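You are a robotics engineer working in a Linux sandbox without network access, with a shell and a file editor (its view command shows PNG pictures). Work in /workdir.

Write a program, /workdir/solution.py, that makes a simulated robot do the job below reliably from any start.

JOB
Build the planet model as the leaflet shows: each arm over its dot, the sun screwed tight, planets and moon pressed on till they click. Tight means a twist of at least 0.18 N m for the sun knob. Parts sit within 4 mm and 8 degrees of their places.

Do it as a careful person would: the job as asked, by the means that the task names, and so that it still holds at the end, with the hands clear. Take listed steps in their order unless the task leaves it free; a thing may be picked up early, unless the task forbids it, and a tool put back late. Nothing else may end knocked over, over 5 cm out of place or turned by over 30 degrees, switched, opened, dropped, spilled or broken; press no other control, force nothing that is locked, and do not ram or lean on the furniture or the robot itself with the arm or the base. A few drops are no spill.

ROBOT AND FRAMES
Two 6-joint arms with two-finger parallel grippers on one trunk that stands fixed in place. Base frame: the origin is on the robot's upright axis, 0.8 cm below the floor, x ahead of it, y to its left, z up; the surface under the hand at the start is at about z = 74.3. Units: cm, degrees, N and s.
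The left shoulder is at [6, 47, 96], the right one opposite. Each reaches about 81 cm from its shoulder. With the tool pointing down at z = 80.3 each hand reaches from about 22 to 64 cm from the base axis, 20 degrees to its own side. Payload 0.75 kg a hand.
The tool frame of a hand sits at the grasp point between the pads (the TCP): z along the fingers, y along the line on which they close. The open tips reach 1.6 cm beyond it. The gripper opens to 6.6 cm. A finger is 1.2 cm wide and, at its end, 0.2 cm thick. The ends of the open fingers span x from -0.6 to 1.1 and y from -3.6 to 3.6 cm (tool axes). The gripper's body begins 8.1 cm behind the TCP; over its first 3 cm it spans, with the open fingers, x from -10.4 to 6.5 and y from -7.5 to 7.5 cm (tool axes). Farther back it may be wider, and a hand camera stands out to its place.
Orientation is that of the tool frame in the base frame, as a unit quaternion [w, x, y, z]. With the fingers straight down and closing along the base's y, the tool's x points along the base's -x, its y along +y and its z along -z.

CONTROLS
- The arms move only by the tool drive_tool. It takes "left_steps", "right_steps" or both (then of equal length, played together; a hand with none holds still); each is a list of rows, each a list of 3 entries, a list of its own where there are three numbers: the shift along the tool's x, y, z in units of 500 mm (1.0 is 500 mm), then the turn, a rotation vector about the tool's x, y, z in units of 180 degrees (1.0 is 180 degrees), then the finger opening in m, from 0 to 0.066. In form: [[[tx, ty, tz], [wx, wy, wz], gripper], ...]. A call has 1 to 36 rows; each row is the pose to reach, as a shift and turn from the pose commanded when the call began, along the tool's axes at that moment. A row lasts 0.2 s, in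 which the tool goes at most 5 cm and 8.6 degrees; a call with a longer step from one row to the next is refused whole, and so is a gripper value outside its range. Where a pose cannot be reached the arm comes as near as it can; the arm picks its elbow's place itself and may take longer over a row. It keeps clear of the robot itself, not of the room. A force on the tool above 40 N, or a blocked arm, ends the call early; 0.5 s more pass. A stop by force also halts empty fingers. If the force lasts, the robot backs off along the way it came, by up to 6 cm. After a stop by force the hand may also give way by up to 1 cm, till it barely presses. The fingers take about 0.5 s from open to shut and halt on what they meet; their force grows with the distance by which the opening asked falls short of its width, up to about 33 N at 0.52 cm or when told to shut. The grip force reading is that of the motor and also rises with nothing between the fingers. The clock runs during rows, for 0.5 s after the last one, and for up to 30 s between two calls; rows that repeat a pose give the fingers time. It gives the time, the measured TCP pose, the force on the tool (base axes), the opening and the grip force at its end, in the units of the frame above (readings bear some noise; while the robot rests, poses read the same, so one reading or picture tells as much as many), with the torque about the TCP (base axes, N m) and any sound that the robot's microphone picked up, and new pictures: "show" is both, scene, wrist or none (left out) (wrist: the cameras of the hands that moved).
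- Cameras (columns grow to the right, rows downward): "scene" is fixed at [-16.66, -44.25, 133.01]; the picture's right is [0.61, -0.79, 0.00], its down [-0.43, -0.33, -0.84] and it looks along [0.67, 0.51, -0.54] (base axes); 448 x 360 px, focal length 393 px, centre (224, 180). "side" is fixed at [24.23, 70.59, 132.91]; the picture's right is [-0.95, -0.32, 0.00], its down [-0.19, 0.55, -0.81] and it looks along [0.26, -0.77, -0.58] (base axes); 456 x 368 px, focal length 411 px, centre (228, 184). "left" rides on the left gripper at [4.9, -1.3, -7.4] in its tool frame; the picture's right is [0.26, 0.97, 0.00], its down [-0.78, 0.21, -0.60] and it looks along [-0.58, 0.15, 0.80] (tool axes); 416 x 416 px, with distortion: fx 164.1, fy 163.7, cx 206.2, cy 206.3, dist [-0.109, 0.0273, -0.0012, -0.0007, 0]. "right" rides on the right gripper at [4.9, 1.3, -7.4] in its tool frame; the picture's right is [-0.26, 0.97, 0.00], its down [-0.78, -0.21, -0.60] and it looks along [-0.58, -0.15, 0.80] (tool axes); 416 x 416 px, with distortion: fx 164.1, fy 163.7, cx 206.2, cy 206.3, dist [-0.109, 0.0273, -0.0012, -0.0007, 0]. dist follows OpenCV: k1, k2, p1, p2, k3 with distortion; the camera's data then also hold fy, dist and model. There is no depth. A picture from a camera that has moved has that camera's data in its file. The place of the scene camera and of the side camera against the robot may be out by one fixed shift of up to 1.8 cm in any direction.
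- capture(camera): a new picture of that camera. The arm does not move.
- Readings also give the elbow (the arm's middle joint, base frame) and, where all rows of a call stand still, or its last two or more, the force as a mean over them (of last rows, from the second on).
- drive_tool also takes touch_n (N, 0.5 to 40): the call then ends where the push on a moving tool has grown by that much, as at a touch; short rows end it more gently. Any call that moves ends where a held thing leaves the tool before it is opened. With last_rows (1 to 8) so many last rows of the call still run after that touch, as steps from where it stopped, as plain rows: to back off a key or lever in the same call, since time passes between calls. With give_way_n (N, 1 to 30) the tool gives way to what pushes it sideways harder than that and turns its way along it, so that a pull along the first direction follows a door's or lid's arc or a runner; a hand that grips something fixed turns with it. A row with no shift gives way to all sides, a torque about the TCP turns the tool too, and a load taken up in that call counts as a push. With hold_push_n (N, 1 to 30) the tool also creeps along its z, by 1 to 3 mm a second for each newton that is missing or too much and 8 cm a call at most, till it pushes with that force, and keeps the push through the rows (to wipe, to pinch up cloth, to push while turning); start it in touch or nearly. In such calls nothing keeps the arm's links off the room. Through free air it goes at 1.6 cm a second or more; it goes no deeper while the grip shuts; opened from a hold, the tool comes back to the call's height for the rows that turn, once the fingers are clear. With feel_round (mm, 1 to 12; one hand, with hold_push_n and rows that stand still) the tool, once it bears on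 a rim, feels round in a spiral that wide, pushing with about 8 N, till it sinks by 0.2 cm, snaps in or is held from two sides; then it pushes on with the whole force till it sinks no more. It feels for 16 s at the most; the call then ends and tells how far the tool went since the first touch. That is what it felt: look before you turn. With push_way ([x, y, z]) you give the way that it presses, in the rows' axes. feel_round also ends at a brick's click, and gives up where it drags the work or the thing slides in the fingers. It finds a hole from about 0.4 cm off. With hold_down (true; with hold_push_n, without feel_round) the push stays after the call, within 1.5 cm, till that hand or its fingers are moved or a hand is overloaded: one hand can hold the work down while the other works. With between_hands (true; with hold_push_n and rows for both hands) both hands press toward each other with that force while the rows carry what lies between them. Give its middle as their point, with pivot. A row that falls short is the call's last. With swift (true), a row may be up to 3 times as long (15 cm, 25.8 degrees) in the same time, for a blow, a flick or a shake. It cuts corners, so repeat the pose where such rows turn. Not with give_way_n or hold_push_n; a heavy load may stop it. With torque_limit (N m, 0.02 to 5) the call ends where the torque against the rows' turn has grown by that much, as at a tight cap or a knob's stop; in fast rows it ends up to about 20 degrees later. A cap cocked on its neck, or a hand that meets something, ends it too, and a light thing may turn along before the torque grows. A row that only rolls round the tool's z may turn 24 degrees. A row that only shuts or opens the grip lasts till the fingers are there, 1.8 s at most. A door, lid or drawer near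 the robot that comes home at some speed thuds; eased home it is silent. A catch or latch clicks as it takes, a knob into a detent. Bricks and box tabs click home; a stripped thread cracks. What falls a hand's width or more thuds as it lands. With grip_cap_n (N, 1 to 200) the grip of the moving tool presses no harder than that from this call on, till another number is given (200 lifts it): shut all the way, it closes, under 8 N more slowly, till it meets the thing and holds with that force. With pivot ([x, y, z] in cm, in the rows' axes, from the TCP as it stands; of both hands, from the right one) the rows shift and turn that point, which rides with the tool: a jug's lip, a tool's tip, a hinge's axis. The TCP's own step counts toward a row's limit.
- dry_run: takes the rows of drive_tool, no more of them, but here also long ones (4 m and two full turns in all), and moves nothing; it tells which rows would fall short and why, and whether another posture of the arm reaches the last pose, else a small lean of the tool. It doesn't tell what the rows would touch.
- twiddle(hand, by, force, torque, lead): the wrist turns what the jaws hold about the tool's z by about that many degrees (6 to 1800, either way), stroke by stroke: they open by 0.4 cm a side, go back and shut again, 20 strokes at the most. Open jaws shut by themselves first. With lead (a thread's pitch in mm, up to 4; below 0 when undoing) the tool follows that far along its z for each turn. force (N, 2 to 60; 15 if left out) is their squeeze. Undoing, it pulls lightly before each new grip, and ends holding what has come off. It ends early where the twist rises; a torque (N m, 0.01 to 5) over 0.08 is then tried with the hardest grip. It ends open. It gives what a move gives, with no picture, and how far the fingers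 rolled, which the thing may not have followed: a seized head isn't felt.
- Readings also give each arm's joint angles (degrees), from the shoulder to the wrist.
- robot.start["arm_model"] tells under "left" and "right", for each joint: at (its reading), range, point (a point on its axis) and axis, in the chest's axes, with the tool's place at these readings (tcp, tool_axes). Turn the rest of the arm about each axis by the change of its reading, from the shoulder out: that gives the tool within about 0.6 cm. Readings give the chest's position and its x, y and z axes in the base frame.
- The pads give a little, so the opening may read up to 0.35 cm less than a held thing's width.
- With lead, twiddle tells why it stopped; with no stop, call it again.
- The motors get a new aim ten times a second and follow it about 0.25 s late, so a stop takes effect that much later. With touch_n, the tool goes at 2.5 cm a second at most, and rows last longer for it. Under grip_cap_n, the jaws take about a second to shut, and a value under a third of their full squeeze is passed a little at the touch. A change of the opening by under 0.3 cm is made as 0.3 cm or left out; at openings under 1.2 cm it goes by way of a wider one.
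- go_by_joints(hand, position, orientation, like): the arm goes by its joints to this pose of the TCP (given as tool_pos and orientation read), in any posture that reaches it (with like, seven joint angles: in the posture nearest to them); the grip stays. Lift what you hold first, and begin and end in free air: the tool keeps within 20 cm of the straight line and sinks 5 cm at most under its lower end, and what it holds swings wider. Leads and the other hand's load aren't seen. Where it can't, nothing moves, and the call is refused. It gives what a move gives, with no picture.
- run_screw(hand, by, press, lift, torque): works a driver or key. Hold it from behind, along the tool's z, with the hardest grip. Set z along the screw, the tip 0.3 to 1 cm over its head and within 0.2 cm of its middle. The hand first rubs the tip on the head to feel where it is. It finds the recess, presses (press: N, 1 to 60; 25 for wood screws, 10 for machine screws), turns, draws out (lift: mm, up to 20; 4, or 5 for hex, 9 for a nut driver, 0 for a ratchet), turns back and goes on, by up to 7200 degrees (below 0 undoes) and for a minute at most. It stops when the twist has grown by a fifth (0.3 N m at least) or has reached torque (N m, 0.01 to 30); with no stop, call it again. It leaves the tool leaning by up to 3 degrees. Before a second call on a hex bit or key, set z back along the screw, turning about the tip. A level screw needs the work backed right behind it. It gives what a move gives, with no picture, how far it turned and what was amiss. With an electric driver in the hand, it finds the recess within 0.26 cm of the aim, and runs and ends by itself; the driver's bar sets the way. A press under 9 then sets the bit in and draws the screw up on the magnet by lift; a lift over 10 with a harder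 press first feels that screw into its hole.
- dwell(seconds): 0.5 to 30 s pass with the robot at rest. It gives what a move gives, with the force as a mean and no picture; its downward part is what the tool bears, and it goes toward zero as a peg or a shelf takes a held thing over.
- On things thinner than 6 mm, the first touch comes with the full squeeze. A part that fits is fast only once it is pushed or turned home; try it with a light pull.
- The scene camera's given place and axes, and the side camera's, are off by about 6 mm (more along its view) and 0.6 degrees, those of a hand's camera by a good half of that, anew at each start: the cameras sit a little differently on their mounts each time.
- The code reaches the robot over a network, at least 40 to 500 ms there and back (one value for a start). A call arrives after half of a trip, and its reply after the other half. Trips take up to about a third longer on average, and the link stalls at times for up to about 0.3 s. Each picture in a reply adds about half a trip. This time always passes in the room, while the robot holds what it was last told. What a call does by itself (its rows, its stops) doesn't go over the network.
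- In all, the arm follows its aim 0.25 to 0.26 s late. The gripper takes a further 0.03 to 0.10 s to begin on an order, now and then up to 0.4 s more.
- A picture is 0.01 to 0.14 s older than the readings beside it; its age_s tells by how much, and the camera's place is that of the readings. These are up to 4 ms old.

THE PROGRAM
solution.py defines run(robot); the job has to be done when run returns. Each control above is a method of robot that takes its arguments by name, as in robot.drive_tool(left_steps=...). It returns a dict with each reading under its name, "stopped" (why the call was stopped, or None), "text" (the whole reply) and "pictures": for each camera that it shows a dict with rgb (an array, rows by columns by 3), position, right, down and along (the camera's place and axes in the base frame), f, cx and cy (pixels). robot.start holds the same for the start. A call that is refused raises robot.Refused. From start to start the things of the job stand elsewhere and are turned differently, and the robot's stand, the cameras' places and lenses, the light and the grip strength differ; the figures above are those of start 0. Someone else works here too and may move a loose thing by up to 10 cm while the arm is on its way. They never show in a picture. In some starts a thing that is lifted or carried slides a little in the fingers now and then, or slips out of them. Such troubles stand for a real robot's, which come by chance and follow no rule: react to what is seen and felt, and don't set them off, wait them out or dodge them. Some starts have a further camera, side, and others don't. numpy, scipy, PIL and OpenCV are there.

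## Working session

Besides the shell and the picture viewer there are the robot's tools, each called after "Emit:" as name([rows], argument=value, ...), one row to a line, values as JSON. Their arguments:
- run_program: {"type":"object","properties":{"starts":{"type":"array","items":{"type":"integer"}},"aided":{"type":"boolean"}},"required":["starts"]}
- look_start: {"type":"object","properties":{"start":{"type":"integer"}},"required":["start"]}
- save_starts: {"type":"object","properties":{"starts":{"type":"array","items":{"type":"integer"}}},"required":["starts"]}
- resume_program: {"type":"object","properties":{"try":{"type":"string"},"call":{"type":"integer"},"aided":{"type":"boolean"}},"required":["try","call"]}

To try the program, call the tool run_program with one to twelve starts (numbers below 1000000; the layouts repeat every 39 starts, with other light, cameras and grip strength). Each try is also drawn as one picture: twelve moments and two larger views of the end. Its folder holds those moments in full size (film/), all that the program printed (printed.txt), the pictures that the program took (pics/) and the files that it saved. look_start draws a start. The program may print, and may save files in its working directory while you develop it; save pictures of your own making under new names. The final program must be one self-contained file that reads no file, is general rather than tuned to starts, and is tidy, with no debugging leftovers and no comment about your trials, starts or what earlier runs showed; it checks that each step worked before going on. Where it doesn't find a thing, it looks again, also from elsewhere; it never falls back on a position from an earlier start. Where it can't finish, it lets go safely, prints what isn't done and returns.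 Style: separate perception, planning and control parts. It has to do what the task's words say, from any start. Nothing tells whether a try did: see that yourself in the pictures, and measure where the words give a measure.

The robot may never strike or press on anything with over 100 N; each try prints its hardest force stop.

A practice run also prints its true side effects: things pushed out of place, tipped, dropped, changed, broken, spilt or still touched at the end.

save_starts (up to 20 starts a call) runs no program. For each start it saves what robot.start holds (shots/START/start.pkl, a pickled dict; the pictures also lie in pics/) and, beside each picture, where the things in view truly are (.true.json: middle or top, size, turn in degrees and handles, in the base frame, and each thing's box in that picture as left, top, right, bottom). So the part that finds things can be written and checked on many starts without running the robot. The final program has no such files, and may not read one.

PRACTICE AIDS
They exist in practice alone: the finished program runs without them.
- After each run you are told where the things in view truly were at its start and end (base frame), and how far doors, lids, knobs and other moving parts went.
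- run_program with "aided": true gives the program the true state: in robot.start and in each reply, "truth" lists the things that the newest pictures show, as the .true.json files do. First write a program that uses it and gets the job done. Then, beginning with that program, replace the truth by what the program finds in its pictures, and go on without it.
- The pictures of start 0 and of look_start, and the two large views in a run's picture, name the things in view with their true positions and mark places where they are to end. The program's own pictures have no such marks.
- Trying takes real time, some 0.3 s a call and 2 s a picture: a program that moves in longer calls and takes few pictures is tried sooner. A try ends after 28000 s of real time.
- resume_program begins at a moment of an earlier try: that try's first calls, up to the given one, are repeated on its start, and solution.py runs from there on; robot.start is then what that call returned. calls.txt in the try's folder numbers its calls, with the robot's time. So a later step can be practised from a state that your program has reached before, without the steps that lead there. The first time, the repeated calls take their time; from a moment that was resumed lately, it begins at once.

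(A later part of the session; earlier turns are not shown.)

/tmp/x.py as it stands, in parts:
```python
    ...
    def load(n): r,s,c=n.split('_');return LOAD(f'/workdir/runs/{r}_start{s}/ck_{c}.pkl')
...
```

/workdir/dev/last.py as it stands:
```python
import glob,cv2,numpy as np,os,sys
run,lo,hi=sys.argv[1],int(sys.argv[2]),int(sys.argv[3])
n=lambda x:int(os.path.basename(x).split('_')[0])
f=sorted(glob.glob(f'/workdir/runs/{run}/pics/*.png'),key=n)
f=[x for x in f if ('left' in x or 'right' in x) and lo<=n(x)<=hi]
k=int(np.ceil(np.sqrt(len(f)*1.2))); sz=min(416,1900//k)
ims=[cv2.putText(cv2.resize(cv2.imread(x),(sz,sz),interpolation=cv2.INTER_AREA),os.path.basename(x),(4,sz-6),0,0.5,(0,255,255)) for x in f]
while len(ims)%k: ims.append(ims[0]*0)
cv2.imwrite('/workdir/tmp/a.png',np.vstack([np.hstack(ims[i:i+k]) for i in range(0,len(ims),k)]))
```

Emit:
run_program(starts=[332,333,334,335,336,337,338,339,340,341,342,343])

```text
start 332: the program ran to its end; ended at 2026 s after 1125 calls; force stops 0; side effects: none; picture: runs/063_start332/film.png
truly, at the start (base frame, cm): star dial middle [50.6, 0.7, 81.4], turned -89.0 degrees; saturn arm middle [34.9, 24.0, 80.0], turned -89.0 degrees; jupiter arm middle [35.4, -23.7, 79.3], turned -89.0 degrees; mars arm middle [40.9, 25.3, 78.7], turned -89.0 degrees; earth arm middle [41.4, -23.5, 78.0], turned -89.0 degrees; venus arm middle [49.0, 21.7, 77.4], turned 94.0 degrees; mercury arm middle [64.2, -23.2, 76.7], turned -24.0 degrees; spacer collar middle [53.3, 28.2, 75.6], turned -89.0 degrees; saturn ball middle [60.1, 28.8, 76.5], turned -89.0 degrees; jupiter ball middle [65.5, -30.9, 76.8], turned 47.0 degrees; mars ball middle [44.9, 33.7, 76.1], turned -73.0 degrees; earth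 ball middle [33.7, 1.2, 76.2], turned 92.0 degrees; moon ball middle [50.2, -28.9, 75.9], turned 119.0 degrees; venus ball middle [57.8, 19.3, 76.2], turned -145.0 degrees; mercury ball middle [30.6, -14.0, 75.2], turned -55.0 degrees; sun knob middle [32.2, 8.9, 77.2], turned 130.0 degrees
truly, at the end (base frame, cm): star dial middle [50.1, 0.7, 81.4], turned -88.0 degrees; saturn arm middle [49.9, 6.0, 82.6], turned 92.0 degrees; jupiter arm middle [50.3, -3.9, 83.2], turned -88.0 degrees; mars arm middle [53.3, 2.7, 83.9], turned 33.0 degrees; earth arm middle [46.3, -1.7, 84.5], turned -148.0 degrees; venus arm middle [52.1, -0.3, 85.2], turned -27.0 degrees; mercury arm middle [48.8, 1.4, 85.8], turned 152.0 degrees; spacer collar middle [50.2, 0.7, 86.0], turned -167.0 degrees; saturn ball middle [49.7, 12.3, 88.5], turned -105.0 degrees; jupiter ball middle [50.5, -9.3, 88.7], turned 77.0 degrees; mars ball middle [57.2, 5.2, 88.0], turned -28.0 degrees; earth ball middle [44.4, -2.9, 88.2], turned 77.0 degrees; moon ball middle [41.8, -4.5, 87.8], turned 164.0 degrees; venus ball middle [54.7, -1.7, 88.1], turned -71.0 degrees; mercury ball middle [46.8, 2.5, 87.9], turned 140.0 degrees; sun knob middle [50.1, 0.7, 88.7], turned 125.0 degrees
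Setback: the mercury arm is not where it was
The planet model is built.

start 333: the program ran to its end; ended at 1653 s after 1106 calls; force stops 0; side effects: none; picture: runs/063_start333/film.png
truly, at the start (base frame, cm): star dial middle [53.8, -6.3, 81.3], turned -95.0 degrees; saturn arm middle [40.5, 18.5, 79.9], turned -95.0 degrees; jupiter arm middle [36.4, -29.0, 79.3], turned -95.0 degrees; mars arm middle [47.0, 17.3, 78.7], turned 84.0 degrees; earth arm middle [42.4, -29.5, 77.9], turned -95.0 degrees; venus arm middle [47.7, 26.5, 77.3], turned -6.0 degrees; mercury arm middle [42.1, -38.5, 76.7], turned 171.0 degrees; spacer collar middle [60.4, 26.1, 75.6], turned -65.0 degrees; saturn ball middle [65.6, 23.9, 76.4], turned 168.0 degrees; jupiter ball middle [50.1, -29.3, 76.7], turned 47.0 degrees; mars ball middle [61.1, 17.5, 76.0], turned 2.0 degrees; earth ball middle [53.7, -38.9, 76.2], turned -162.0 degrees; moon ball middle [65.0, -22.8, 75.8], turned 123.0 degrees; venus ball middle [54.6, 11.5, 76.1], turned -34.0 degrees; mercury ball middle [65.5, -27.7, 75.9], turned -170.0 degrees; sun knob middle [34.9, -14.0, 77.1], turned 99.0 degrees
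truly, at the end (base frame, cm): star dial middle [53.8, -6.7, 81.3], turned -95.0 degrees; saturn arm middle [54.3, -1.4, 82.6], turned 84.0 degrees; jupiter arm middle [53.3, -11.2, 83.2], turned -96.0 degrees; mars arm middle [57.2, -5.1, 83.8], turned 24.0 degrees; earth arm middle [49.7, -8.6, 84.5], turned -155.0 degrees; venus arm middle [55.5, -8.0, 85.1], turned -36.0 degrees; mercury arm middle [52.6, -5.8, 85.8], turned 144.0 degrees; spacer collar middle [53.8, -6.7, 85.9], turned -119.0 degrees; saturn ball middle [54.9, 4.8, 88.4], turned 153.0 degrees; jupiter ball middle [52.7, -16.7, 88.7], turned 64.0 degrees; mars ball middle [61.4, -3.2, 88.0], turned -50.0 degrees; earth ball middle [47.6, -9.6, 88.1], turned -75.0 degrees; moon ball middle [44.9, -10.9, 87.7], turned 166.0 degrees; venus ball middle [58.0, -9.8, 88.1], turned 37.0 degrees; mercury ball middle [50.7, -4.5, 87.8], turned 112.0 degrees; sun knob middle [53.8, -6.7, 88.7], turned 81.0 degrees
Setback: stopped in row 4 (right hand): the held thing left the tool; the commanded pose is now the measured one
The planet model is built.

start 334: the program ran to its end; ended at 1572 s after 947 calls; force stops 0; side effects: none; picture: runs/063_start334/film.png
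truly, at the start (base frame, cm): star dial middle [47.7, 5.0, 81.0], turned -95.0 degrees; saturn arm middle [34.4, 29.7, 79.7], turned -95.0 degrees; jupiter arm middle [28.7, -11.8, 78.8], turned 91.0 degrees; mars arm middle [32.4, 15.9, 78.4], turned -92.0 degrees; earth arm middle [47.4, -17.6, 77.4], turned -101.0 degrees; venus arm middle [42.5, 34.5, 77.1], turned -111.0 degrees; mercury arm middle [42.5, -17.1, 76.4], turned -95.0 degrees; spacer collar middle [53.1, 20.8, 75.3], turned 98.0 degrees; saturn ball middle [59.8, 32.1, 76.2], turned -95.0 degrees; jupiter ball middle [59.0, -25.7, 76.5], turned 81.0 degrees; mars ball middle [54.3, 31.3, 75.8], turned -96.0 degrees; earth ball middle [53.7, -28.1, 75.9], turned -76.0 degrees; moon ball middle [55.2, -11.9, 75.5], turned 159.0 degrees; venus ball middle [43.9, 21.4, 75.9], turned -137.0 degrees; mercury ball middle [40.9, -26.3, 75.7], turned -162.0 degrees; sun knob middle [29.3, 1.5, 76.9], turned -169.0 degrees
truly, at the end (base frame, cm): star dial middle [47.5, 5.1, 81.0], turned -95.0 degrees; saturn arm middle [47.9, 10.4, 82.3], turned 85.0 degrees; jupiter arm middle [47.1, 0.5, 82.9], turned -95.0 degrees; mars arm middle [50.9, 6.7, 83.6], turned 25.0 degrees; earth arm middle [43.4, 3.1, 84.2], turned -155.0 degrees; venus arm middle [49.3, 3.8, 84.9], turned -34.0 degrees; mercury arm middle [46.3, 5.9, 85.5], turned 145.0 degrees; spacer collar middle [47.4, 5.0, 85.7], turned 121.0 degrees; saturn ball middle [48.4, 16.6, 88.2], turned -127.0 degrees; jupiter ball middle [46.7, -4.9, 88.4], turned 126.0 degrees; mars ball middle [55.1, 8.6, 87.7], turned -127.0 degrees; earth ball middle [41.3, 2.1, 87.9], turned -31.0 degrees; moon ball middle [38.6, 0.9, 87.5], turned -171.0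 degrees; venus ball middle [51.8, 2.1, 87.8], turned -167.0 degrees; mercury ball middle [44.3, 7.2, 87.6], turned -64.0 degrees; sun knob middle [47.5, 5.0, 88.4], turned 127.0 degrees
The planet model is built.

start 335: the program ran to its end; ended at 1677 s after 869 calls; force stops 0; side effects: none; picture: runs/063_start335/film.png
truly, at the start (base frame, cm): star dial middle [46.1, -5.1, 80.1], turned -94.0 degrees; saturn arm middle [32.3, 19.5, 78.7], turned -94.0 degrees; jupiter arm middle [29.1, -28.1, 78.1], turned -94.0 degrees; mars arm middle [38.3, 20.2, 77.5], turned -94.0 degrees; earth arm middle [35.1, -28.4, 76.7], turned -94.0 degrees; venus arm middle [56.7, 26.3, 76.1], turned -168.0 degrees; mercury arm middle [41.2, -27.3, 75.5], turned -94.0 degrees; spacer collar middle [47.7, 10.9, 74.4], turned -70.0 degrees; saturn ball middle [29.9, 7.0, 75.2], turned 82.0 degrees; jupiter ball middle [48.0, -23.7, 75.5], turned 143.0 degrees; mars ball middle [46.7, 22.8, 74.8], turned 27.0 degrees; earth ball middle [56.4, -27.1, 75.0], turned -63.0 degrees; moon ball middle [39.7, -36.2, 74.6], turned -21.0 degrees; venus ball middle [30.2, -1.2, 74.9], turned -36.0 degrees; mercury ball middle [34.6, -20.5, 74.7], turned 179.0 degrees; sun knob middle [28.2, -9.9, 75.9], turned 25.0 degrees
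truly, at the end (base frame, cm): star dial middle [45.8, -5.4, 80.1], turned -93.0 degrees; saturn arm middle [46.1, 0.0, 81.4], turned 87.0 degrees; jupiter arm middle [45.6, -10.0, 82.0], turned -93.0 degrees; mars arm middle [49.2, -3.7, 82.6], turned 27.0 degrees; earth arm middle [41.9, -7.5, 83.3], turned -152.0 degrees; venus arm middle [47.7, -6.6, 83.9], turned -33.0 degrees; mercury arm middle [44.6, -4.6, 84.6], turned 147.0 degrees; spacer collar middle [45.8, -5.4, 84.7], turned -91.0 degrees; saturn ball middle [46.4, 6.2, 87.2], turned 113.0 degrees; jupiter ball middle [45.4, -15.4, 87.5], turned 158.0 degrees; mars ball middle [53.3, -1.6, 86.8], turned 72.0 degrees; earth ball middle [39.8, -8.6, 86.9], turned -20.0 degrees; moon ball middle [37.1, -10.0, 86.5], turned 39.0 degrees; venus ball middle [50.2, -8.2, 86.8], turned -22.0 degrees; mercury ball middle [42.6, -3.4, 86.6], turned -136.0 degrees; sun knob middle [45.8, -5.4, 87.5], turned -75.0 degrees
The planet model is built.

start 336: the program ran to its end; ended at 1709 s after 1126 calls; force stops 0; side effects: none; picture: runs/063_start336/film.png
truly, at the start (base frame, cm): star dial middle [48.6, 3.6, 80.4], turned -174.0 degrees; saturn arm middle [28.8, 26.2, 79.0], turned -83.0 degrees; jupiter arm middle [32.2, -23.7, 78.2], turned 120.0 degrees; mars arm middle [34.6, 28.1, 77.8], turned -83.0 degrees; earth arm middle [40.7, -20.2, 77.1], turned -83.0 degrees; venus arm middle [40.5, 29.0, 76.5], turned -83.0 degrees; mercury arm middle [47.5, -17.5, 75.8], turned 141.0 degrees; spacer collar middle [55.7, 26.1, 74.7], turned 136.0 degrees; saturn ball middle [55.1, 33.5, 75.6], turned -22.0 degrees; jupiter ball middle [58.2, -17.9, 75.9], turned 178.0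 degrees; mars ball middle [51.5, 25.9, 75.1], turned -86.0 degrees; earth ball middle [56.6, -12.2, 75.3], turned 12.0 degrees; moon ball middle [63.6, -21.6, 74.9], turned 164.0 degrees; venus ball middle [25.5, 10.9, 74.5], turned -33.0 degrees; mercury ball middle [62.2, -25.7, 75.0], turned -128.0 degrees; sun knob middle [31.0, -3.8, 76.3], turned -82.0 degrees
truly, at the end (base frame, cm): star dial middle [47.8, 3.6, 80.4], turned 166.0 degrees; saturn arm middle [53.0, 2.3, 81.7], turned -14.0 degrees; jupiter arm middle [43.4, 4.8, 82.3], turned 166.0 degrees; mars arm middle [48.8, 0.0, 82.9], turned -74.0 degrees; earth arm middle [46.7, 8.0, 83.6], turned 105.0 degrees; venus arm middle [46.3, 2.1, 84.2], turned -135.0 degrees; mercury arm middle [48.9, 4.7, 84.9], turned 44.0 degrees; spacer collar middle [47.8, 3.7, 85.0], turned 95.0 degrees; saturn ball middle [59.0, 0.8, 87.5], turned -23.0 degrees; jupiter ball middle [38.1, 6.2, 87.8], turned -166.0 degrees; mars ball middle [50.1, -4.4, 87.1], turned -131.0 degrees; earth ball middle [46.1, 10.2, 87.2], turned 55.0 degrees; moon ball middle [45.3, 13.1, 86.8], turned 168.0 degrees; venus ball middle [44.1, 0.0, 87.2], turned 118.0 degrees; mercury ball middle [50.5, 6.3, 86.9], turned -95.0 degrees; sun knob middle [47.8, 3.6, 87.8], turned 35.0 degrees
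Setback: stopped in row 5 (left hand): the held thing left the tool; the commanded pose is now the measured one
The planet model is built.

start 337: the program ran to its end; ended at 2087 s after 1205 calls; force stops 0; side effects: planets mercury on the floor; picture: runs/063_start337/film.png
truly, at the start (base frame, cm): star dial middle [52.0, 6.7, 80.2], turned -88.0 degrees; saturn arm middle [35.7, 29.6, 78.8], turned -88.0 degrees; jupiter arm middle [37.5, -18.0, 78.2], turned -88.0 degrees; mars arm middle [41.6, 31.0, 77.5], turned -88.0 degrees; earth arm middle [46.4, -16.6, 76.6], turned -15.0 degrees; venus arm middle [47.6, 31.3, 76.2], turned -88.0 degrees; mercury arm middle [56.1, -25.9, 75.6], turned 16.0 degrees; spacer collar middle [49.6, 40.4, 74.5], turned -26.0 degrees; saturn ball middle [54.4, 24.7, 75.3], turned 87.0 degrees; jupiter ball middle [66.5, -13.8, 75.6], turned -96.0 degrees; mars ball middle [44.2, 22.1, 74.9], turned -93.0 degrees; earth ball middle [66.0, -8.3, 75.1], turned 157.0 degrees; moon ball middle [50.0, -21.8, 74.7], turned -52.0 degrees; venus ball middle [55.7, 30.5, 75.0], turned 97.0 degrees; mercury ball middle [56.2, -17.7, 74.8], turned 165.0 degrees; sun knob middle [58.1, -10.6, 76.0], turned -132.0 degrees
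truly, at the end (base frame, cm): star dial middle [51.6, 6.7, 80.2], turned -87.0 degrees; saturn arm middle [51.3, 12.1, 81.5], turned 93.0 degrees; jupiter arm middle [51.8, 2.2, 82.1], turned -87.0 degrees; mars arm middle [54.7, 8.8, 82.7], turned 33.0 degrees; earth arm middle [47.8, 4.3, 83.4], turned -147.0 degrees; venus arm middle [53.5, 5.7, 84.0], turned -27.0 degrees; mercury arm middle [50.3, 7.4, 84.7], turned 153.0 degrees; spacer collar middle [51.6, 6.7, 84.8], turned -111.0 degrees; saturn ball middle [50.9, 18.3, 87.3], turned 86.0 degrees; jupiter ball middle [52.1, -3.3, 87.6], turned -30.0 degrees; mars ball middle [58.6, 11.3, 86.9], turned -49.0 degrees; earth ball middle [45.9, 3.0, 87.0], turned 171.0 degrees; moon ball middle [43.4, 1.3, 86.6], turned -5.0 degrees; venus ball middle [56.2, 4.4, 86.9], turned 19.0 degrees; mercury ball middle [137.1, 1.9, 0.5], turned 141.0 degrees; sun knob middle [51.6, 6.7, 87.6], turned 161.0 degrees
Setback: the mercury ball is not in the fingers
Setback: something holds the right hand back
Setback: the mercury ball is not in the fingers
Setback: there is no way to bring the mercury ball to its seat
Setback: there is no way to bring the mercury ball to its seat
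Setback: there is no way to bring the mercury ball to its seat
Not done: mercury ball

start 338: the program ran to its end; ended at 2242 s after 1159 calls; force stops 0; side effects: none; picture: runs/063_start338/film.png
truly, at the start (base frame, cm): star dial middle [49.7, 2.0, 80.3], turned -95.0 degrees; saturn arm middle [36.5, 26.9, 78.9], turned -95.0 degrees; jupiter arm middle [31.8, -24.2, 78.3], turned -81.0 degrees; mars arm middle [42.6, 27.5, 77.7], turned -95.0 degrees; earth arm middle [38.2, -21.0, 77.0], turned -95.0 degrees; venus arm middle [53.6, 30.8, 76.4], turned 3.0 degrees; mercury arm middle [45.5, -20.5, 75.7], turned 119.0 degrees; spacer collar middle [30.5, 12.4, 74.2], turned -160.0 degrees; saturn ball middle [62.8, 27.5, 75.4], turned 41.0 degrees; jupiter ball middle [57.5, -23.1, 75.8], turned -24.0 degrees; mars ball middle [60.9, 33.7, 75.0], turned -172.0 degrees; earth ball middle [33.5, -3.4, 75.2], turned -131.0 degrees; moon ball middle [41.7, -28.7, 74.8], turned 102.0 degrees; venus ball middle [59.4, 16.7, 75.1], turned 170.0 degrees; mercury ball middle [34.1, 1.2, 74.9], turned -62.0 degrees; sun knob middle [30.9, -9.5, 76.1], turned -47.0 degrees
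truly, at the end (base frame, cm): star dial middle [49.4, 2.3, 80.3], turned -95.0 degrees; saturn arm middle [49.9, 7.6, 81.6], turned 85.0 degrees; jupiter arm middle [49.0, -2.3, 82.2], turned -95.0 degrees; mars arm middle [52.8, 3.9, 82.9], turned 25.0 degrees; earth arm middle [45.3, 0.4, 83.5], turned -156.0 degrees; venus arm middle [51.2, 1.0, 84.1], turned -35.0 degrees; mercury arm middle [48.2, 3.1, 84.8], turned 145.0 degrees; spacer collar middle [49.4, 2.3, 84.9], turned -172.0 degrees; saturn ball middle [50.4, 13.8, 87.5], turned 11.0 degrees; jupiter ball middle [48.5, -7.7, 87.7], turned -25.0 degrees; mars ball middle [57.0, 5.9, 87.0], turned -175.0 degrees; earth ball middle [43.2, -0.6, 87.1], turned -71.0 degrees; moon ball middle [40.5, -1.8, 86.7], turned 176.0 degrees; venus ball middle [53.7, -0.7, 87.1], turned 102.0 degrees; mercury ball middle [46.3, 4.5, 86.9], turned -45.0 degrees; sun knob middle [49.4, 2.3, 87.7], turned -73.0 degrees
Setback: the mars ball does not go over its pin
The planet model is built.

start 339: the program ran to its end; ended at 2157 s after 1164 calls; force stops 0; side effects: none; picture: runs/063_start339/film.png
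truly, at the start (base frame, cm): star dial middle [51.1, 3.3, 79.7], turned -91.0 degrees; saturn arm middle [36.1, 27.1, 78.4], turned -91.0 degrees; jupiter arm middle [35.0, 7.4, 77.5], turned 90.0 degrees; mars arm middle [42.1, 28.1, 77.1], turned -91.0 degrees; earth arm middle [37.9, -16.3, 76.1], turned 145.0 degrees; venus arm middle [48.1, 28.1, 75.8], turned -91.0 degrees; mercury arm middle [62.4, -24.3, 75.1], turned -97.0 degrees; spacer collar middle [61.1, 35.8, 74.0], turned -142.0 degrees; saturn ball middle [56.1, 21.7, 74.9], turned -146.0 degrees; jupiter ball middle [42.7, -29.7, 75.2], turned 17.0 degrees; mars ball middle [40.9, 20.3, 74.5], turned -19.0 degrees; earth ball middle [50.5, -20.8, 74.6], turned 105.0 degrees; moon ball middle [64.6, -15.0, 74.2], turned 28.0 degrees; venus ball middle [46.7, 34.7, 74.6], turned -65.0 degrees; mercury ball middle [57.7, -17.3, 74.4], turned 158.0 degrees; sun knob middle [32.8, -27.0, 75.6], turned 76.0 degrees
truly, at the end (base frame, cm): star dial middle [50.9, 3.3, 79.7], turned -91.0 degrees; saturn arm middle [51.0, 8.7, 81.0], turned 88.0 degrees; jupiter arm middle [50.7, -1.3, 81.6], turned -92.0 degrees; mars arm middle [54.2, 5.1, 82.3], turned 29.0 degrees; earth arm middle [46.9, 1.2, 82.9], turned -152.0 degrees; venus arm middle [52.7, 2.2, 83.6], turned -32.0 degrees; mercury arm middle [49.6, 4.1, 84.2], turned 148.0 degrees; spacer collar middle [50.9, 3.3, 84.4], turned 157.0 degrees; saturn ball middle [51.2, 14.9, 86.9], turned -159.0 degrees; jupiter ball middle [50.5, -6.7, 87.1], turned 76.0 degrees; mars ball middle [58.2, 7.3, 86.4], turned 25.0 degrees; earth ball middle [44.9, 0.1, 86.6], turned 132.0 degrees; moon ball middle [42.2, -1.3, 86.2], turned 72.0 degrees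; venus ball middle [55.3, 0.6, 86.5], turned 141.0 degrees; mercury ball middle [47.6, 5.3, 86.3], turned 165.0 degrees; sun knob middle [50.9, 3.3, 87.1], turned 124.0 degrees
Setback: the earth ball does not go over its pin
The planet model is built.

start 340: the program ran to its end; ended at 1790 s after 1143 calls; force stops 0; side effects: none; picture: runs/063_start340/film.png
truly, at the start (base frame, cm): star dial middle [55.5, -1.3, 80.3], turned -92.0 degrees; saturn arm middle [41.1, 22.9, 78.9], turned -92.0 degrees; jupiter arm middle [39.1, -24.7, 78.3], turned -92.0 degrees; mars arm middle [46.1, 18.8, 77.7], turned -98.0 degrees; earth arm middle [45.1, -24.9, 76.9], turned -92.0 degrees; venus arm middle [53.2, 21.9, 76.4], turned 61.0 degrees; mercury arm middle [51.1, -23.6, 75.7], turned -92.0 degrees; spacer collar middle [46.4, 32.4, 74.6], turned -74.0 degrees; saturn ball middle [52.5, 31.1, 75.4], turned -174.0 degrees; jupiter ball middle [50.3, -34.0, 75.7], turned -93.0 degrees; mars ball middle [61.0, 27.6, 75.0], turned -161.0 degrees; earth ball middle [64.1, -31.6, 75.2], turned 131.0 degrees; moon ball middle [56.9, -16.8, 74.8], turned -37.0 degrees; venus ball middle [62.2, 16.7, 75.1], turned -45.0 degrees; mercury ball middle [39.4, -14.3, 74.9], turned -130.0 degrees; sun knob middle [37.2, 9.1, 76.1], turned -143.0 degrees
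truly, at the end (base frame, cm): star dial middle [55.2, -1.4, 80.3], turned -91.0 degrees; saturn arm middle [55.3, 3.9, 81.6], turned 89.0 degrees; jupiter arm middle [55.1, -6.0, 82.2], turned -91.0 degrees; mars arm middle [58.5, 0.4, 82.8], turned 29.0 degrees; earth arm middle [51.3, -3.6, 83.5], turned -152.0 degrees; venus arm middle [57.1, -2.6, 84.1], turned -31.0 degrees; mercury arm middle [53.9, -0.7, 84.8], turned 148.0 degrees; spacer collar middle [55.2, -1.5, 84.9], turned -161.0 degrees; saturn ball middle [55.5, 10.1, 87.4], turned 140.0 degrees; jupiter ball middle [54.9, -11.4, 87.7], turned -32.0 degrees; mars ball middle [62.6, 2.6, 87.0], turned -127.0 degrees; earth ball middle [49.2, -4.7, 87.1], turned -154.0 degrees; moon ball middle [46.6, -6.1, 86.7], turned -43.0 degrees; venus ball middle [59.6, -4.1, 87.0], turned -80.0 degrees; mercury ball middle [52.0, 0.6, 86.8], turned 157.0 degrees; sun knob middle [55.2, -1.4, 87.7], turned 130.0 degrees
Setback: the spacer collar is not where it was
The planet model is built.

start 341: the program ran to its end; ended at 1654 s after 1007 calls; force stops 0; side effects: none; picture: runs/063_start341/film.png
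truly, at the start (base frame, cm): star dial middle [46.7, 0.5, 80.6], turned -88.0 degrees; saturn arm middle [30.5, 23.6, 79.3], turned -88.0 degrees; jupiter arm middle [32.2, -24.1, 78.6], turned -88.0 degrees; mars arm middle [36.4, 24.9, 78.0], turned -88.0 degrees; earth arm middle [55.0, -28.6, 77.0], turned 1.0 degrees; venus arm middle [45.4, 19.7, 76.7], turned -149.0 degrees; mercury arm middle [38.0, -21.8, 76.0], turned -64.0 degrees; spacer collar middle [53.0, 34.6, 74.9], turned -38.0 degrees; saturn ball middle [57.8, 23.6, 75.8], turned 20.0 degrees; jupiter ball middle [56.9, -22.3, 76.1], turned 83.0 degrees; mars ball middle [52.4, 21.8, 75.4], turned -31.0 degrees; earth ball middle [30.3, -4.8, 75.5], turned 126.0 degrees; moon ball middle [62.2, -21.8, 75.1], turned 128.0 degrees; venus ball middle [44.0, 33.2, 75.5], turned -11.0 degrees; mercury ball middle [49.5, -16.0, 75.2], turned -85.0 degrees; sun knob middle [32.3, -12.2, 76.5], turned -88.0 degrees
truly, at the end (base frame, cm): star dial middle [46.3, 0.7, 80.6], turned -87.0 degrees; saturn arm middle [46.1, 6.0, 81.9], turned 93.0 degrees; jupiter arm middle [46.6, -3.9, 82.5], turned -87.0 degrees; mars arm middle [49.5, 2.7, 83.2], turned 33.0 degrees; earth arm middle [42.6, -1.8, 83.8], turned -146.0 degrees; venus arm middle [48.3, -0.3, 84.5], turned -27.0 degrees; mercury arm middle [45.0, 1.3, 85.1], turned 153.0 degrees; spacer collar middle [46.4, 0.7, 85.3], turned -108.0 degrees; saturn ball middle [45.7, 12.2, 87.8], turned 4.0 degrees; jupiter ball middle [46.8, -9.3, 88.0], turned 101.0 degrees; mars ball middle [53.4, 5.2, 87.3], turned -49.0 degrees; earth ball middle [40.7, -3.1, 87.5], turned -131.0 degrees; moon ball middle [38.2, -4.8, 87.1], turned 147.0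 degrees; venus ball middle [51.0, -1.7, 87.4], turned -5.0 degrees; mercury ball middle [43.0, 2.4, 87.2], turned -100.0 degrees; sun knob middle [46.3, 0.7, 88.0], turned 175.0 degrees
The planet model is built.

start 342: the program ran to its end; ended at 1411 s after 948 calls; force stops 0; side effects: none; picture: runs/063_start342/film.png
truly, at the start (base frame, cm): star dial middle [46.4, 4.1, 79.9], turned -88.0 degrees; saturn arm middle [30.3, 27.1, 78.6], turned -88.0 degrees; jupiter arm middle [31.7, -23.1, 77.9], turned -85.0 degrees; mars arm middle [36.2, 28.5, 77.3], turned -88.0 degrees; earth arm middle [28.8, 7.4, 76.3], turned 90.0 degrees; venus arm middle [47.3, 23.5, 76.0], turned 126.0 degrees; mercury arm middle [44.5, -23.1, 75.3], turned -47.0 degrees; spacer collar middle [47.8, 35.8, 74.2], turned 23.0 degrees; saturn ball middle [55.9, 21.9, 75.1], turned 67.0 degrees; jupiter ball middle [51.2, -20.8, 75.4], turned 51.0 degrees; mars ball middle [41.4, 19.8, 74.7], turned -53.0 degrees; earth ball middle [26.4, -8.8, 74.0], turned -114.0 degrees; moon ball middle [49.5, -13.0, 74.4], turned -99.0 degrees; venus ball middle [41.4, 34.9, 74.8], turned 75.0 degrees; mercury ball middle [67.0, -14.8, 73.5], turned -31.0 degrees; sun knob middle [37.6, -15.6, 75.8], turned 177.0 degrees
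truly, at the end (base frame, cm): star dial middle [46.2, 3.9, 79.9], turned -87.0 degrees; saturn arm middle [46.0, 9.2, 81.2], turned 93.0 degrees; jupiter arm middle [46.4, -0.7, 81.8], turned -88.0 degrees; mars arm middle [49.4, 5.9, 82.5], turned 33.0 degrees; earth arm middle [42.4, 1.5, 83.1], turned -148.0 degrees; venus arm middle [48.2, 2.8, 83.8], turned -28.0 degrees; mercury arm middle [44.9, 4.6, 84.4], turned 152.0 degrees; spacer collar middle [46.3, 3.9, 84.6], turned -78.0 degrees; saturn ball middle [45.7, 15.4, 87.1], turned 52.0 degrees; jupiter ball middle [46.6, -6.1, 87.3], turned 51.0 degrees; mars ball middle [53.3, 8.4, 86.6], turned -31.0 degrees; earth ball middle [40.5, 0.2, 86.8], turned 110.0 degrees; moon ball middle [37.9, -1.4, 86.4], turned -84.0 degrees; venus ball middle [50.8, 1.4, 86.7], turned -31.0 degrees; mercury ball middle [42.8, 5.7, 86.5], turned -103.0 degrees; sun knob middle [46.2, 3.9, 87.3], turned 161.0 degrees
The planet model is built.

start 343: the program ran to its end; ended at 1857 s after 1252 calls; force stops 0; side effects: none; picture: runs/063_start343/film.png
truly, at the start (base frame, cm): star dial middle [50.6, 1.9, 81.4], turned 179.0 degrees; saturn arm middle [33.3, 28.4, 79.9], turned -94.0 degrees; jupiter arm middle [29.8, -26.0, 79.2], turned -108.0 degrees; mars arm middle [40.3, 26.0, 78.8], turned -92.0 degrees; earth arm middle [38.7, -22.8, 78.1], turned -92.0 degrees; venus arm middle [46.3, 25.9, 77.5], turned -92.0 degrees; mercury arm middle [53.5, -16.8, 76.8], turned -129.0 degrees; spacer collar middle [51.9, 33.9, 75.7], turned -151.0 degrees; saturn ball middle [60.7, 33.1, 76.5], turned -165.0 degrees; jupiter ball middle [49.9, -31.4, 76.9], turned -11.0 degrees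; mars ball middle [59.4, 20.6, 76.1], turned -92.0 degrees; earth ball middle [42.9, -15.9, 76.3], turned -14.0 degrees; moon ball middle [33.9, -6.6, 75.9], turned 143.0 degrees; venus ball middle [32.1, 4.2, 76.2], turned -89.0 degrees; mercury ball middle [59.0, -25.8, 76.0], turned 136.0 degrees; sun knob middle [57.7, -30.6, 77.2], turned -88.0 degrees
truly, at the end (base frame, cm): star dial middle [50.7, 1.5, 81.4], turned 180.0 degrees; saturn arm middle [56.1, 1.4, 82.7], turned 0.0 degrees; jupiter arm middle [46.1, 1.3, 83.3], turned -179.0 degrees; mars arm middle [52.5, -1.8, 84.0], turned -61.0 degrees; earth arm middle [48.5, 5.4, 84.6], turned 119.0 degrees; venus arm middle [49.6, -0.4, 85.2], turned -120.0 degrees; mercury arm middle [51.5, 2.7, 85.9], turned 59.0 degrees; spacer collar middle [50.7, 1.5, 86.0], turned 131.0 degrees; saturn ball middle [62.3, 1.4, 88.5], turned 129.0 degrees; jupiter ball middle [40.7, 1.2, 88.8], turned -11.0 degrees; mars ball middle [54.8, -5.9, 88.1], turned -125.0 degrees; earth ball middle [47.4, 7.4, 88.2], turned 47.0 degrees; moon ball middle [45.9, 10.0, 87.9], turned 177.0 degrees; venus ball middle [48.1, -3.0, 88.2], turned -89.0 degrees; mercury ball middle [52.7, 4.7, 87.9], turned -46.0 degrees; sun knob middle [50.7, 1.5, 88.8], turned -180.0 degrees
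Setback: the saturn ball does not go over its pin
Setback: the saturn ball does not go over its pin
The planet model is built.
```

```bash
cd /workdir; ls runs/063_start337/pics | grep png | sort -n | sed 's/_left.png/L/;s/_right.png/R/' | tr '\n' ' ' | cut -c350-
```

```text
5L 264L 266L 268L 273L 283L 287R 290R 292R 301R 305R 307R 316L 318L 320L 328L 330L 333L 335L 343L 349L 351L 353L 355L 359L 362L 364L 374L 376L 378L 382L 391L 396R 398R 400R 402R 407R 409R 411R 419R 422R 434L 437L 445L 453L 461L 471L 480L 487L 494L 502L 509L 519L 527L 535L 542L 549L 557L 566L 579L 582L 594L 596L 598L 600L 606L 608L 610L 616L 618L 620L 623L 632L 653R 655R 657R 659R 664R 666R 673R 683R 704R 706R 708R 710R 712R 714R 716R 718R 725R 730R 732R 738R 750R 752R 754R 756R 758R 760R 763R 765R 767R 769R 771R 773R 775R 777R 779R 781R 783R 785R 787R 789R 795L 797L 799L 801L 804R 807R 809R 811R 813R 815R 817R 819R 823L 825L 827L 829L 831L 833L 835L 837L 839L 841L 843L 845L 847L 849L 851L 854L 862L 864L 866L 869L 880L 882L 885L 887L 897L 899L 901L 904L 910L 912L 914L 922L 924L 926L 933L 941L 951L 971R 973R 975R 977R 982R 984R 986R 991R 994R 996R 1000R 1011R 1013R 1015R 1017R 1021R 1023R 1025R 1032R 1035R 1037R 1045R 1047R 1049R 1051R 1056R 1058R 1060R 1069R 1071R 1073R 1077R 1090L 1103L 1105L 1107L 1110L 1117L 1119L 1121L 1129L 1131L 1133L 1137L 1145L 1159R 1161R 1163R 1165R 1167R 1169R 1171R 1173R 1175R 1177R 1179R 1181R 1183R 1186R 1188R 1190R 1194R 1196R 1198R 1207R 1210R 1212R 1220R 1222R 1224R 1227R 1232R 1234R 1236R 1242R 1244R 1246R 1249R 1261R 
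```

View /workdir/runs/063_start337/film.png

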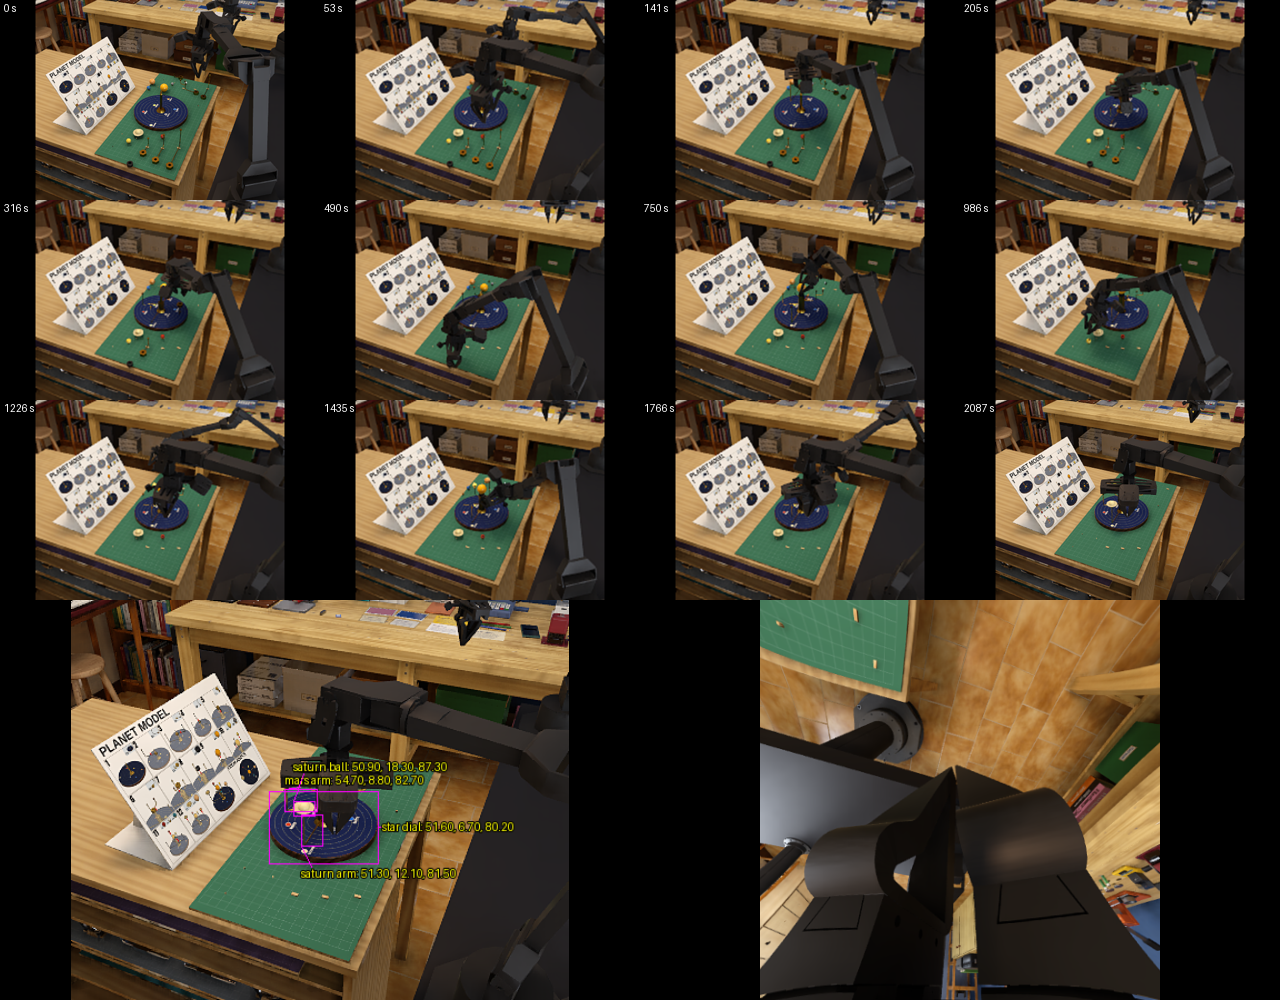

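```bash
cd /workdir; diff solution.py bak/final_b.py && echo same; python dev/last.py 063_start337 653 767
```

```text
same
```

View /workdir/tmp/a.png

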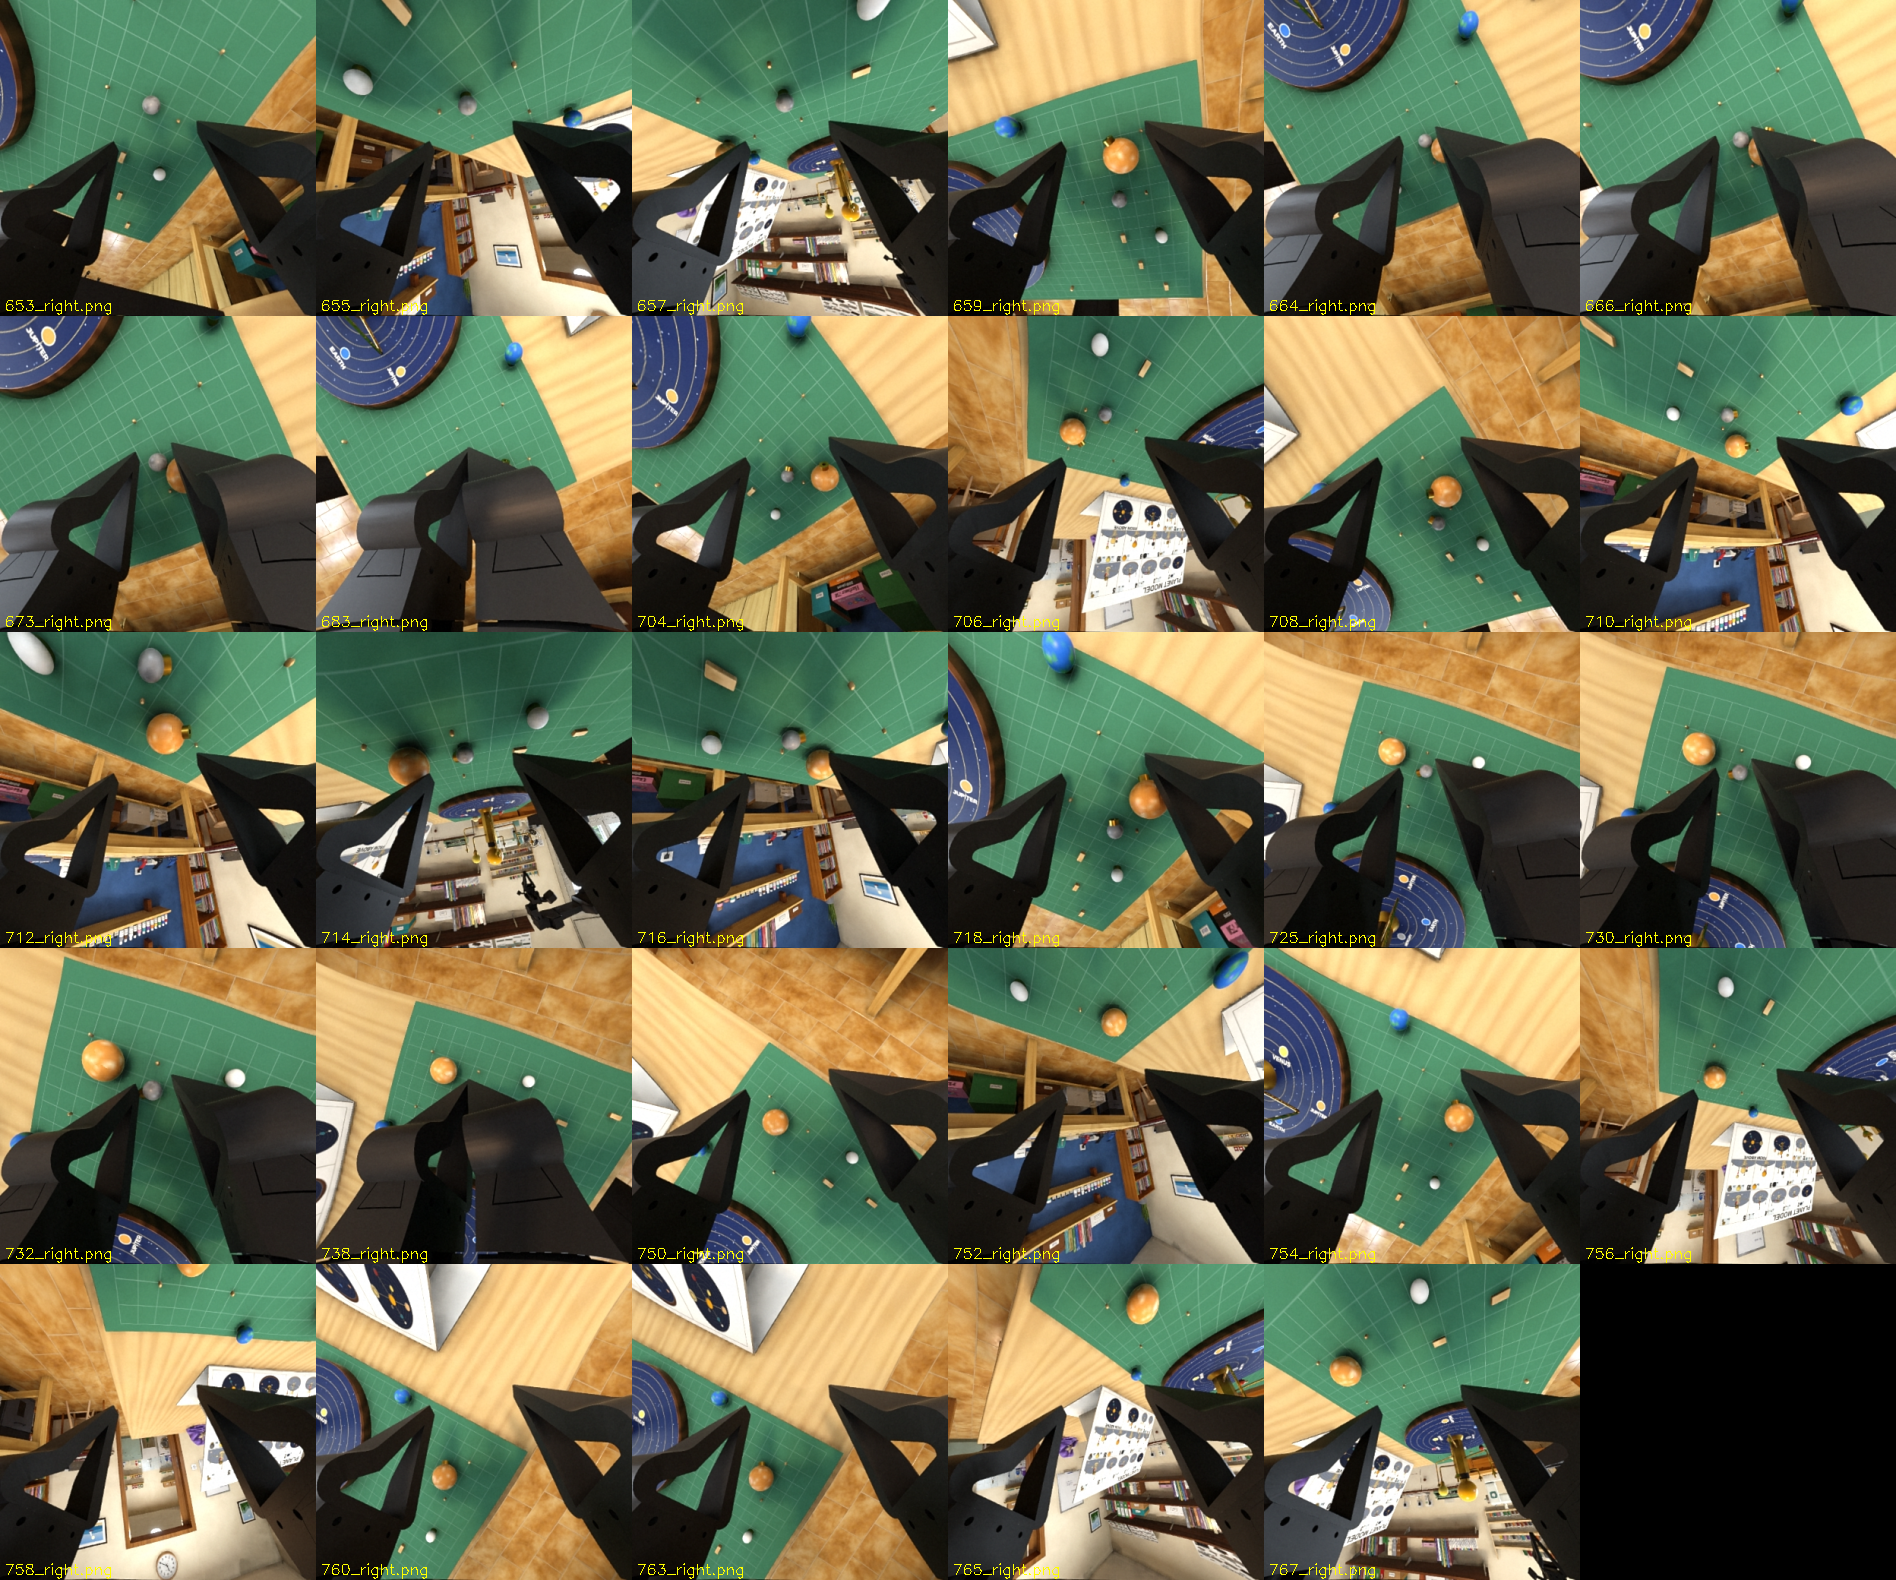

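```bash
cd /workdir; cat > /tmp/m.py <<'E'
import cv2,numpy as np,json
R='/workdir/runs/063_start337/pics/'
def im(n,box=None):
    a=cv2.imread(R+f'{n}_right.png');d=json.load(open(R+f'{n}_right.json'));print(n,d['position'],d['along'])
    if box: a=a[box[1]:box[1]+box[2],box[0]:box[0]+box[2]]
    return cv2.putText(cv2.resize(a,(480,480),interpolation=cv2.INTER_CUBIC),str(n),(4,470),0,0.7,(0,255,255),2)
b=(110,100,180)
cv2.imwrite('/workdir/tmp/a.png',np.vstack([np.hstack([im(653),im(655),im(657),im(659)]),np.hstack([im(673,b),im(725,b),im(730,b),im(732,b)])]))
E
python /tmp/m.py; awk '$4=="capture"{n++; print n, $0}' runs/063_start337/calls.txt | sed -n 1,400p > /tmp/caps; ls runs/063_start337/pics | grep 'left.png\|right.png' | sort -n | grep -v '^000' | nl > /tmp/pl; paste /tmp/caps /tmp/pl | grep -E ' ?(653|655|657|659|664|666|673|683|704|710|712|714|716|718|725|730|732|738|750)_right'; wc -l /tmp/caps /tmp/pl
```

```text
653 [57.2, -17.65, 86.98] [-0.3963, -0.2162, -0.8923]
655 [48.23, -14.16, 82.69] [0.8592, -0.4056, -0.3119]
657 [54.27, -26.11, 83.01] [0.2381, 0.9117, -0.3348]
659 [64.26, -18.17, 86.63] [-0.2619, 0.0905, -0.9608]
673 [57.0, -17.4, 86.03] [-0.131, -0.0867, -0.9876]
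725 [54.33, -18.62, 90.6] [0.0424, 0.1444, -0.9886]
730 [54.38, -18.69, 88.0] [0.0437, 0.1416, -0.989]
732 [54.46, -18.79, 85.32] [0.0345, 0.1313, -0.9907]
136 601 1040.4 s capture	   136	653_right.png
137 603 1045.5 s capture	   137	655_right.png
138 605 1050.8 s capture	   138	657_right.png
139 607 1055.7 s capture	   139	659_right.png
140 612 1074.0 s capture	   140	664_right.png
141 614 1075.6 s capture	   141	666_right.png
142 621 1081.5 s capture	   142	673_right.png
143 631 1092.4 s capture	   143	683_right.png
144 651 1111.3 s capture	   144	704_right.png
147 657 1130.9 s capture	   147	710_right.png
148 659 1132.8 s capture	   148	712_right.png
149 661 1139.1 s capture	   149	714_right.png
150 663 1146.0 s capture	   150	716_right.png
151 665 1151.4 s capture	   151	718_right.png
152 671 1176.4 s capture	   152	725_right.png
153 676 1180.7 s capture	   153	730_right.png
154 678 1182.3 s capture	   154	732_right.png
155 684 1188.6 s capture	   155	738_right.png
156 696 1200.1 s capture	   156	750_right.png
  303 /tmp/caps
  303 /tmp/pl
  606 total
```

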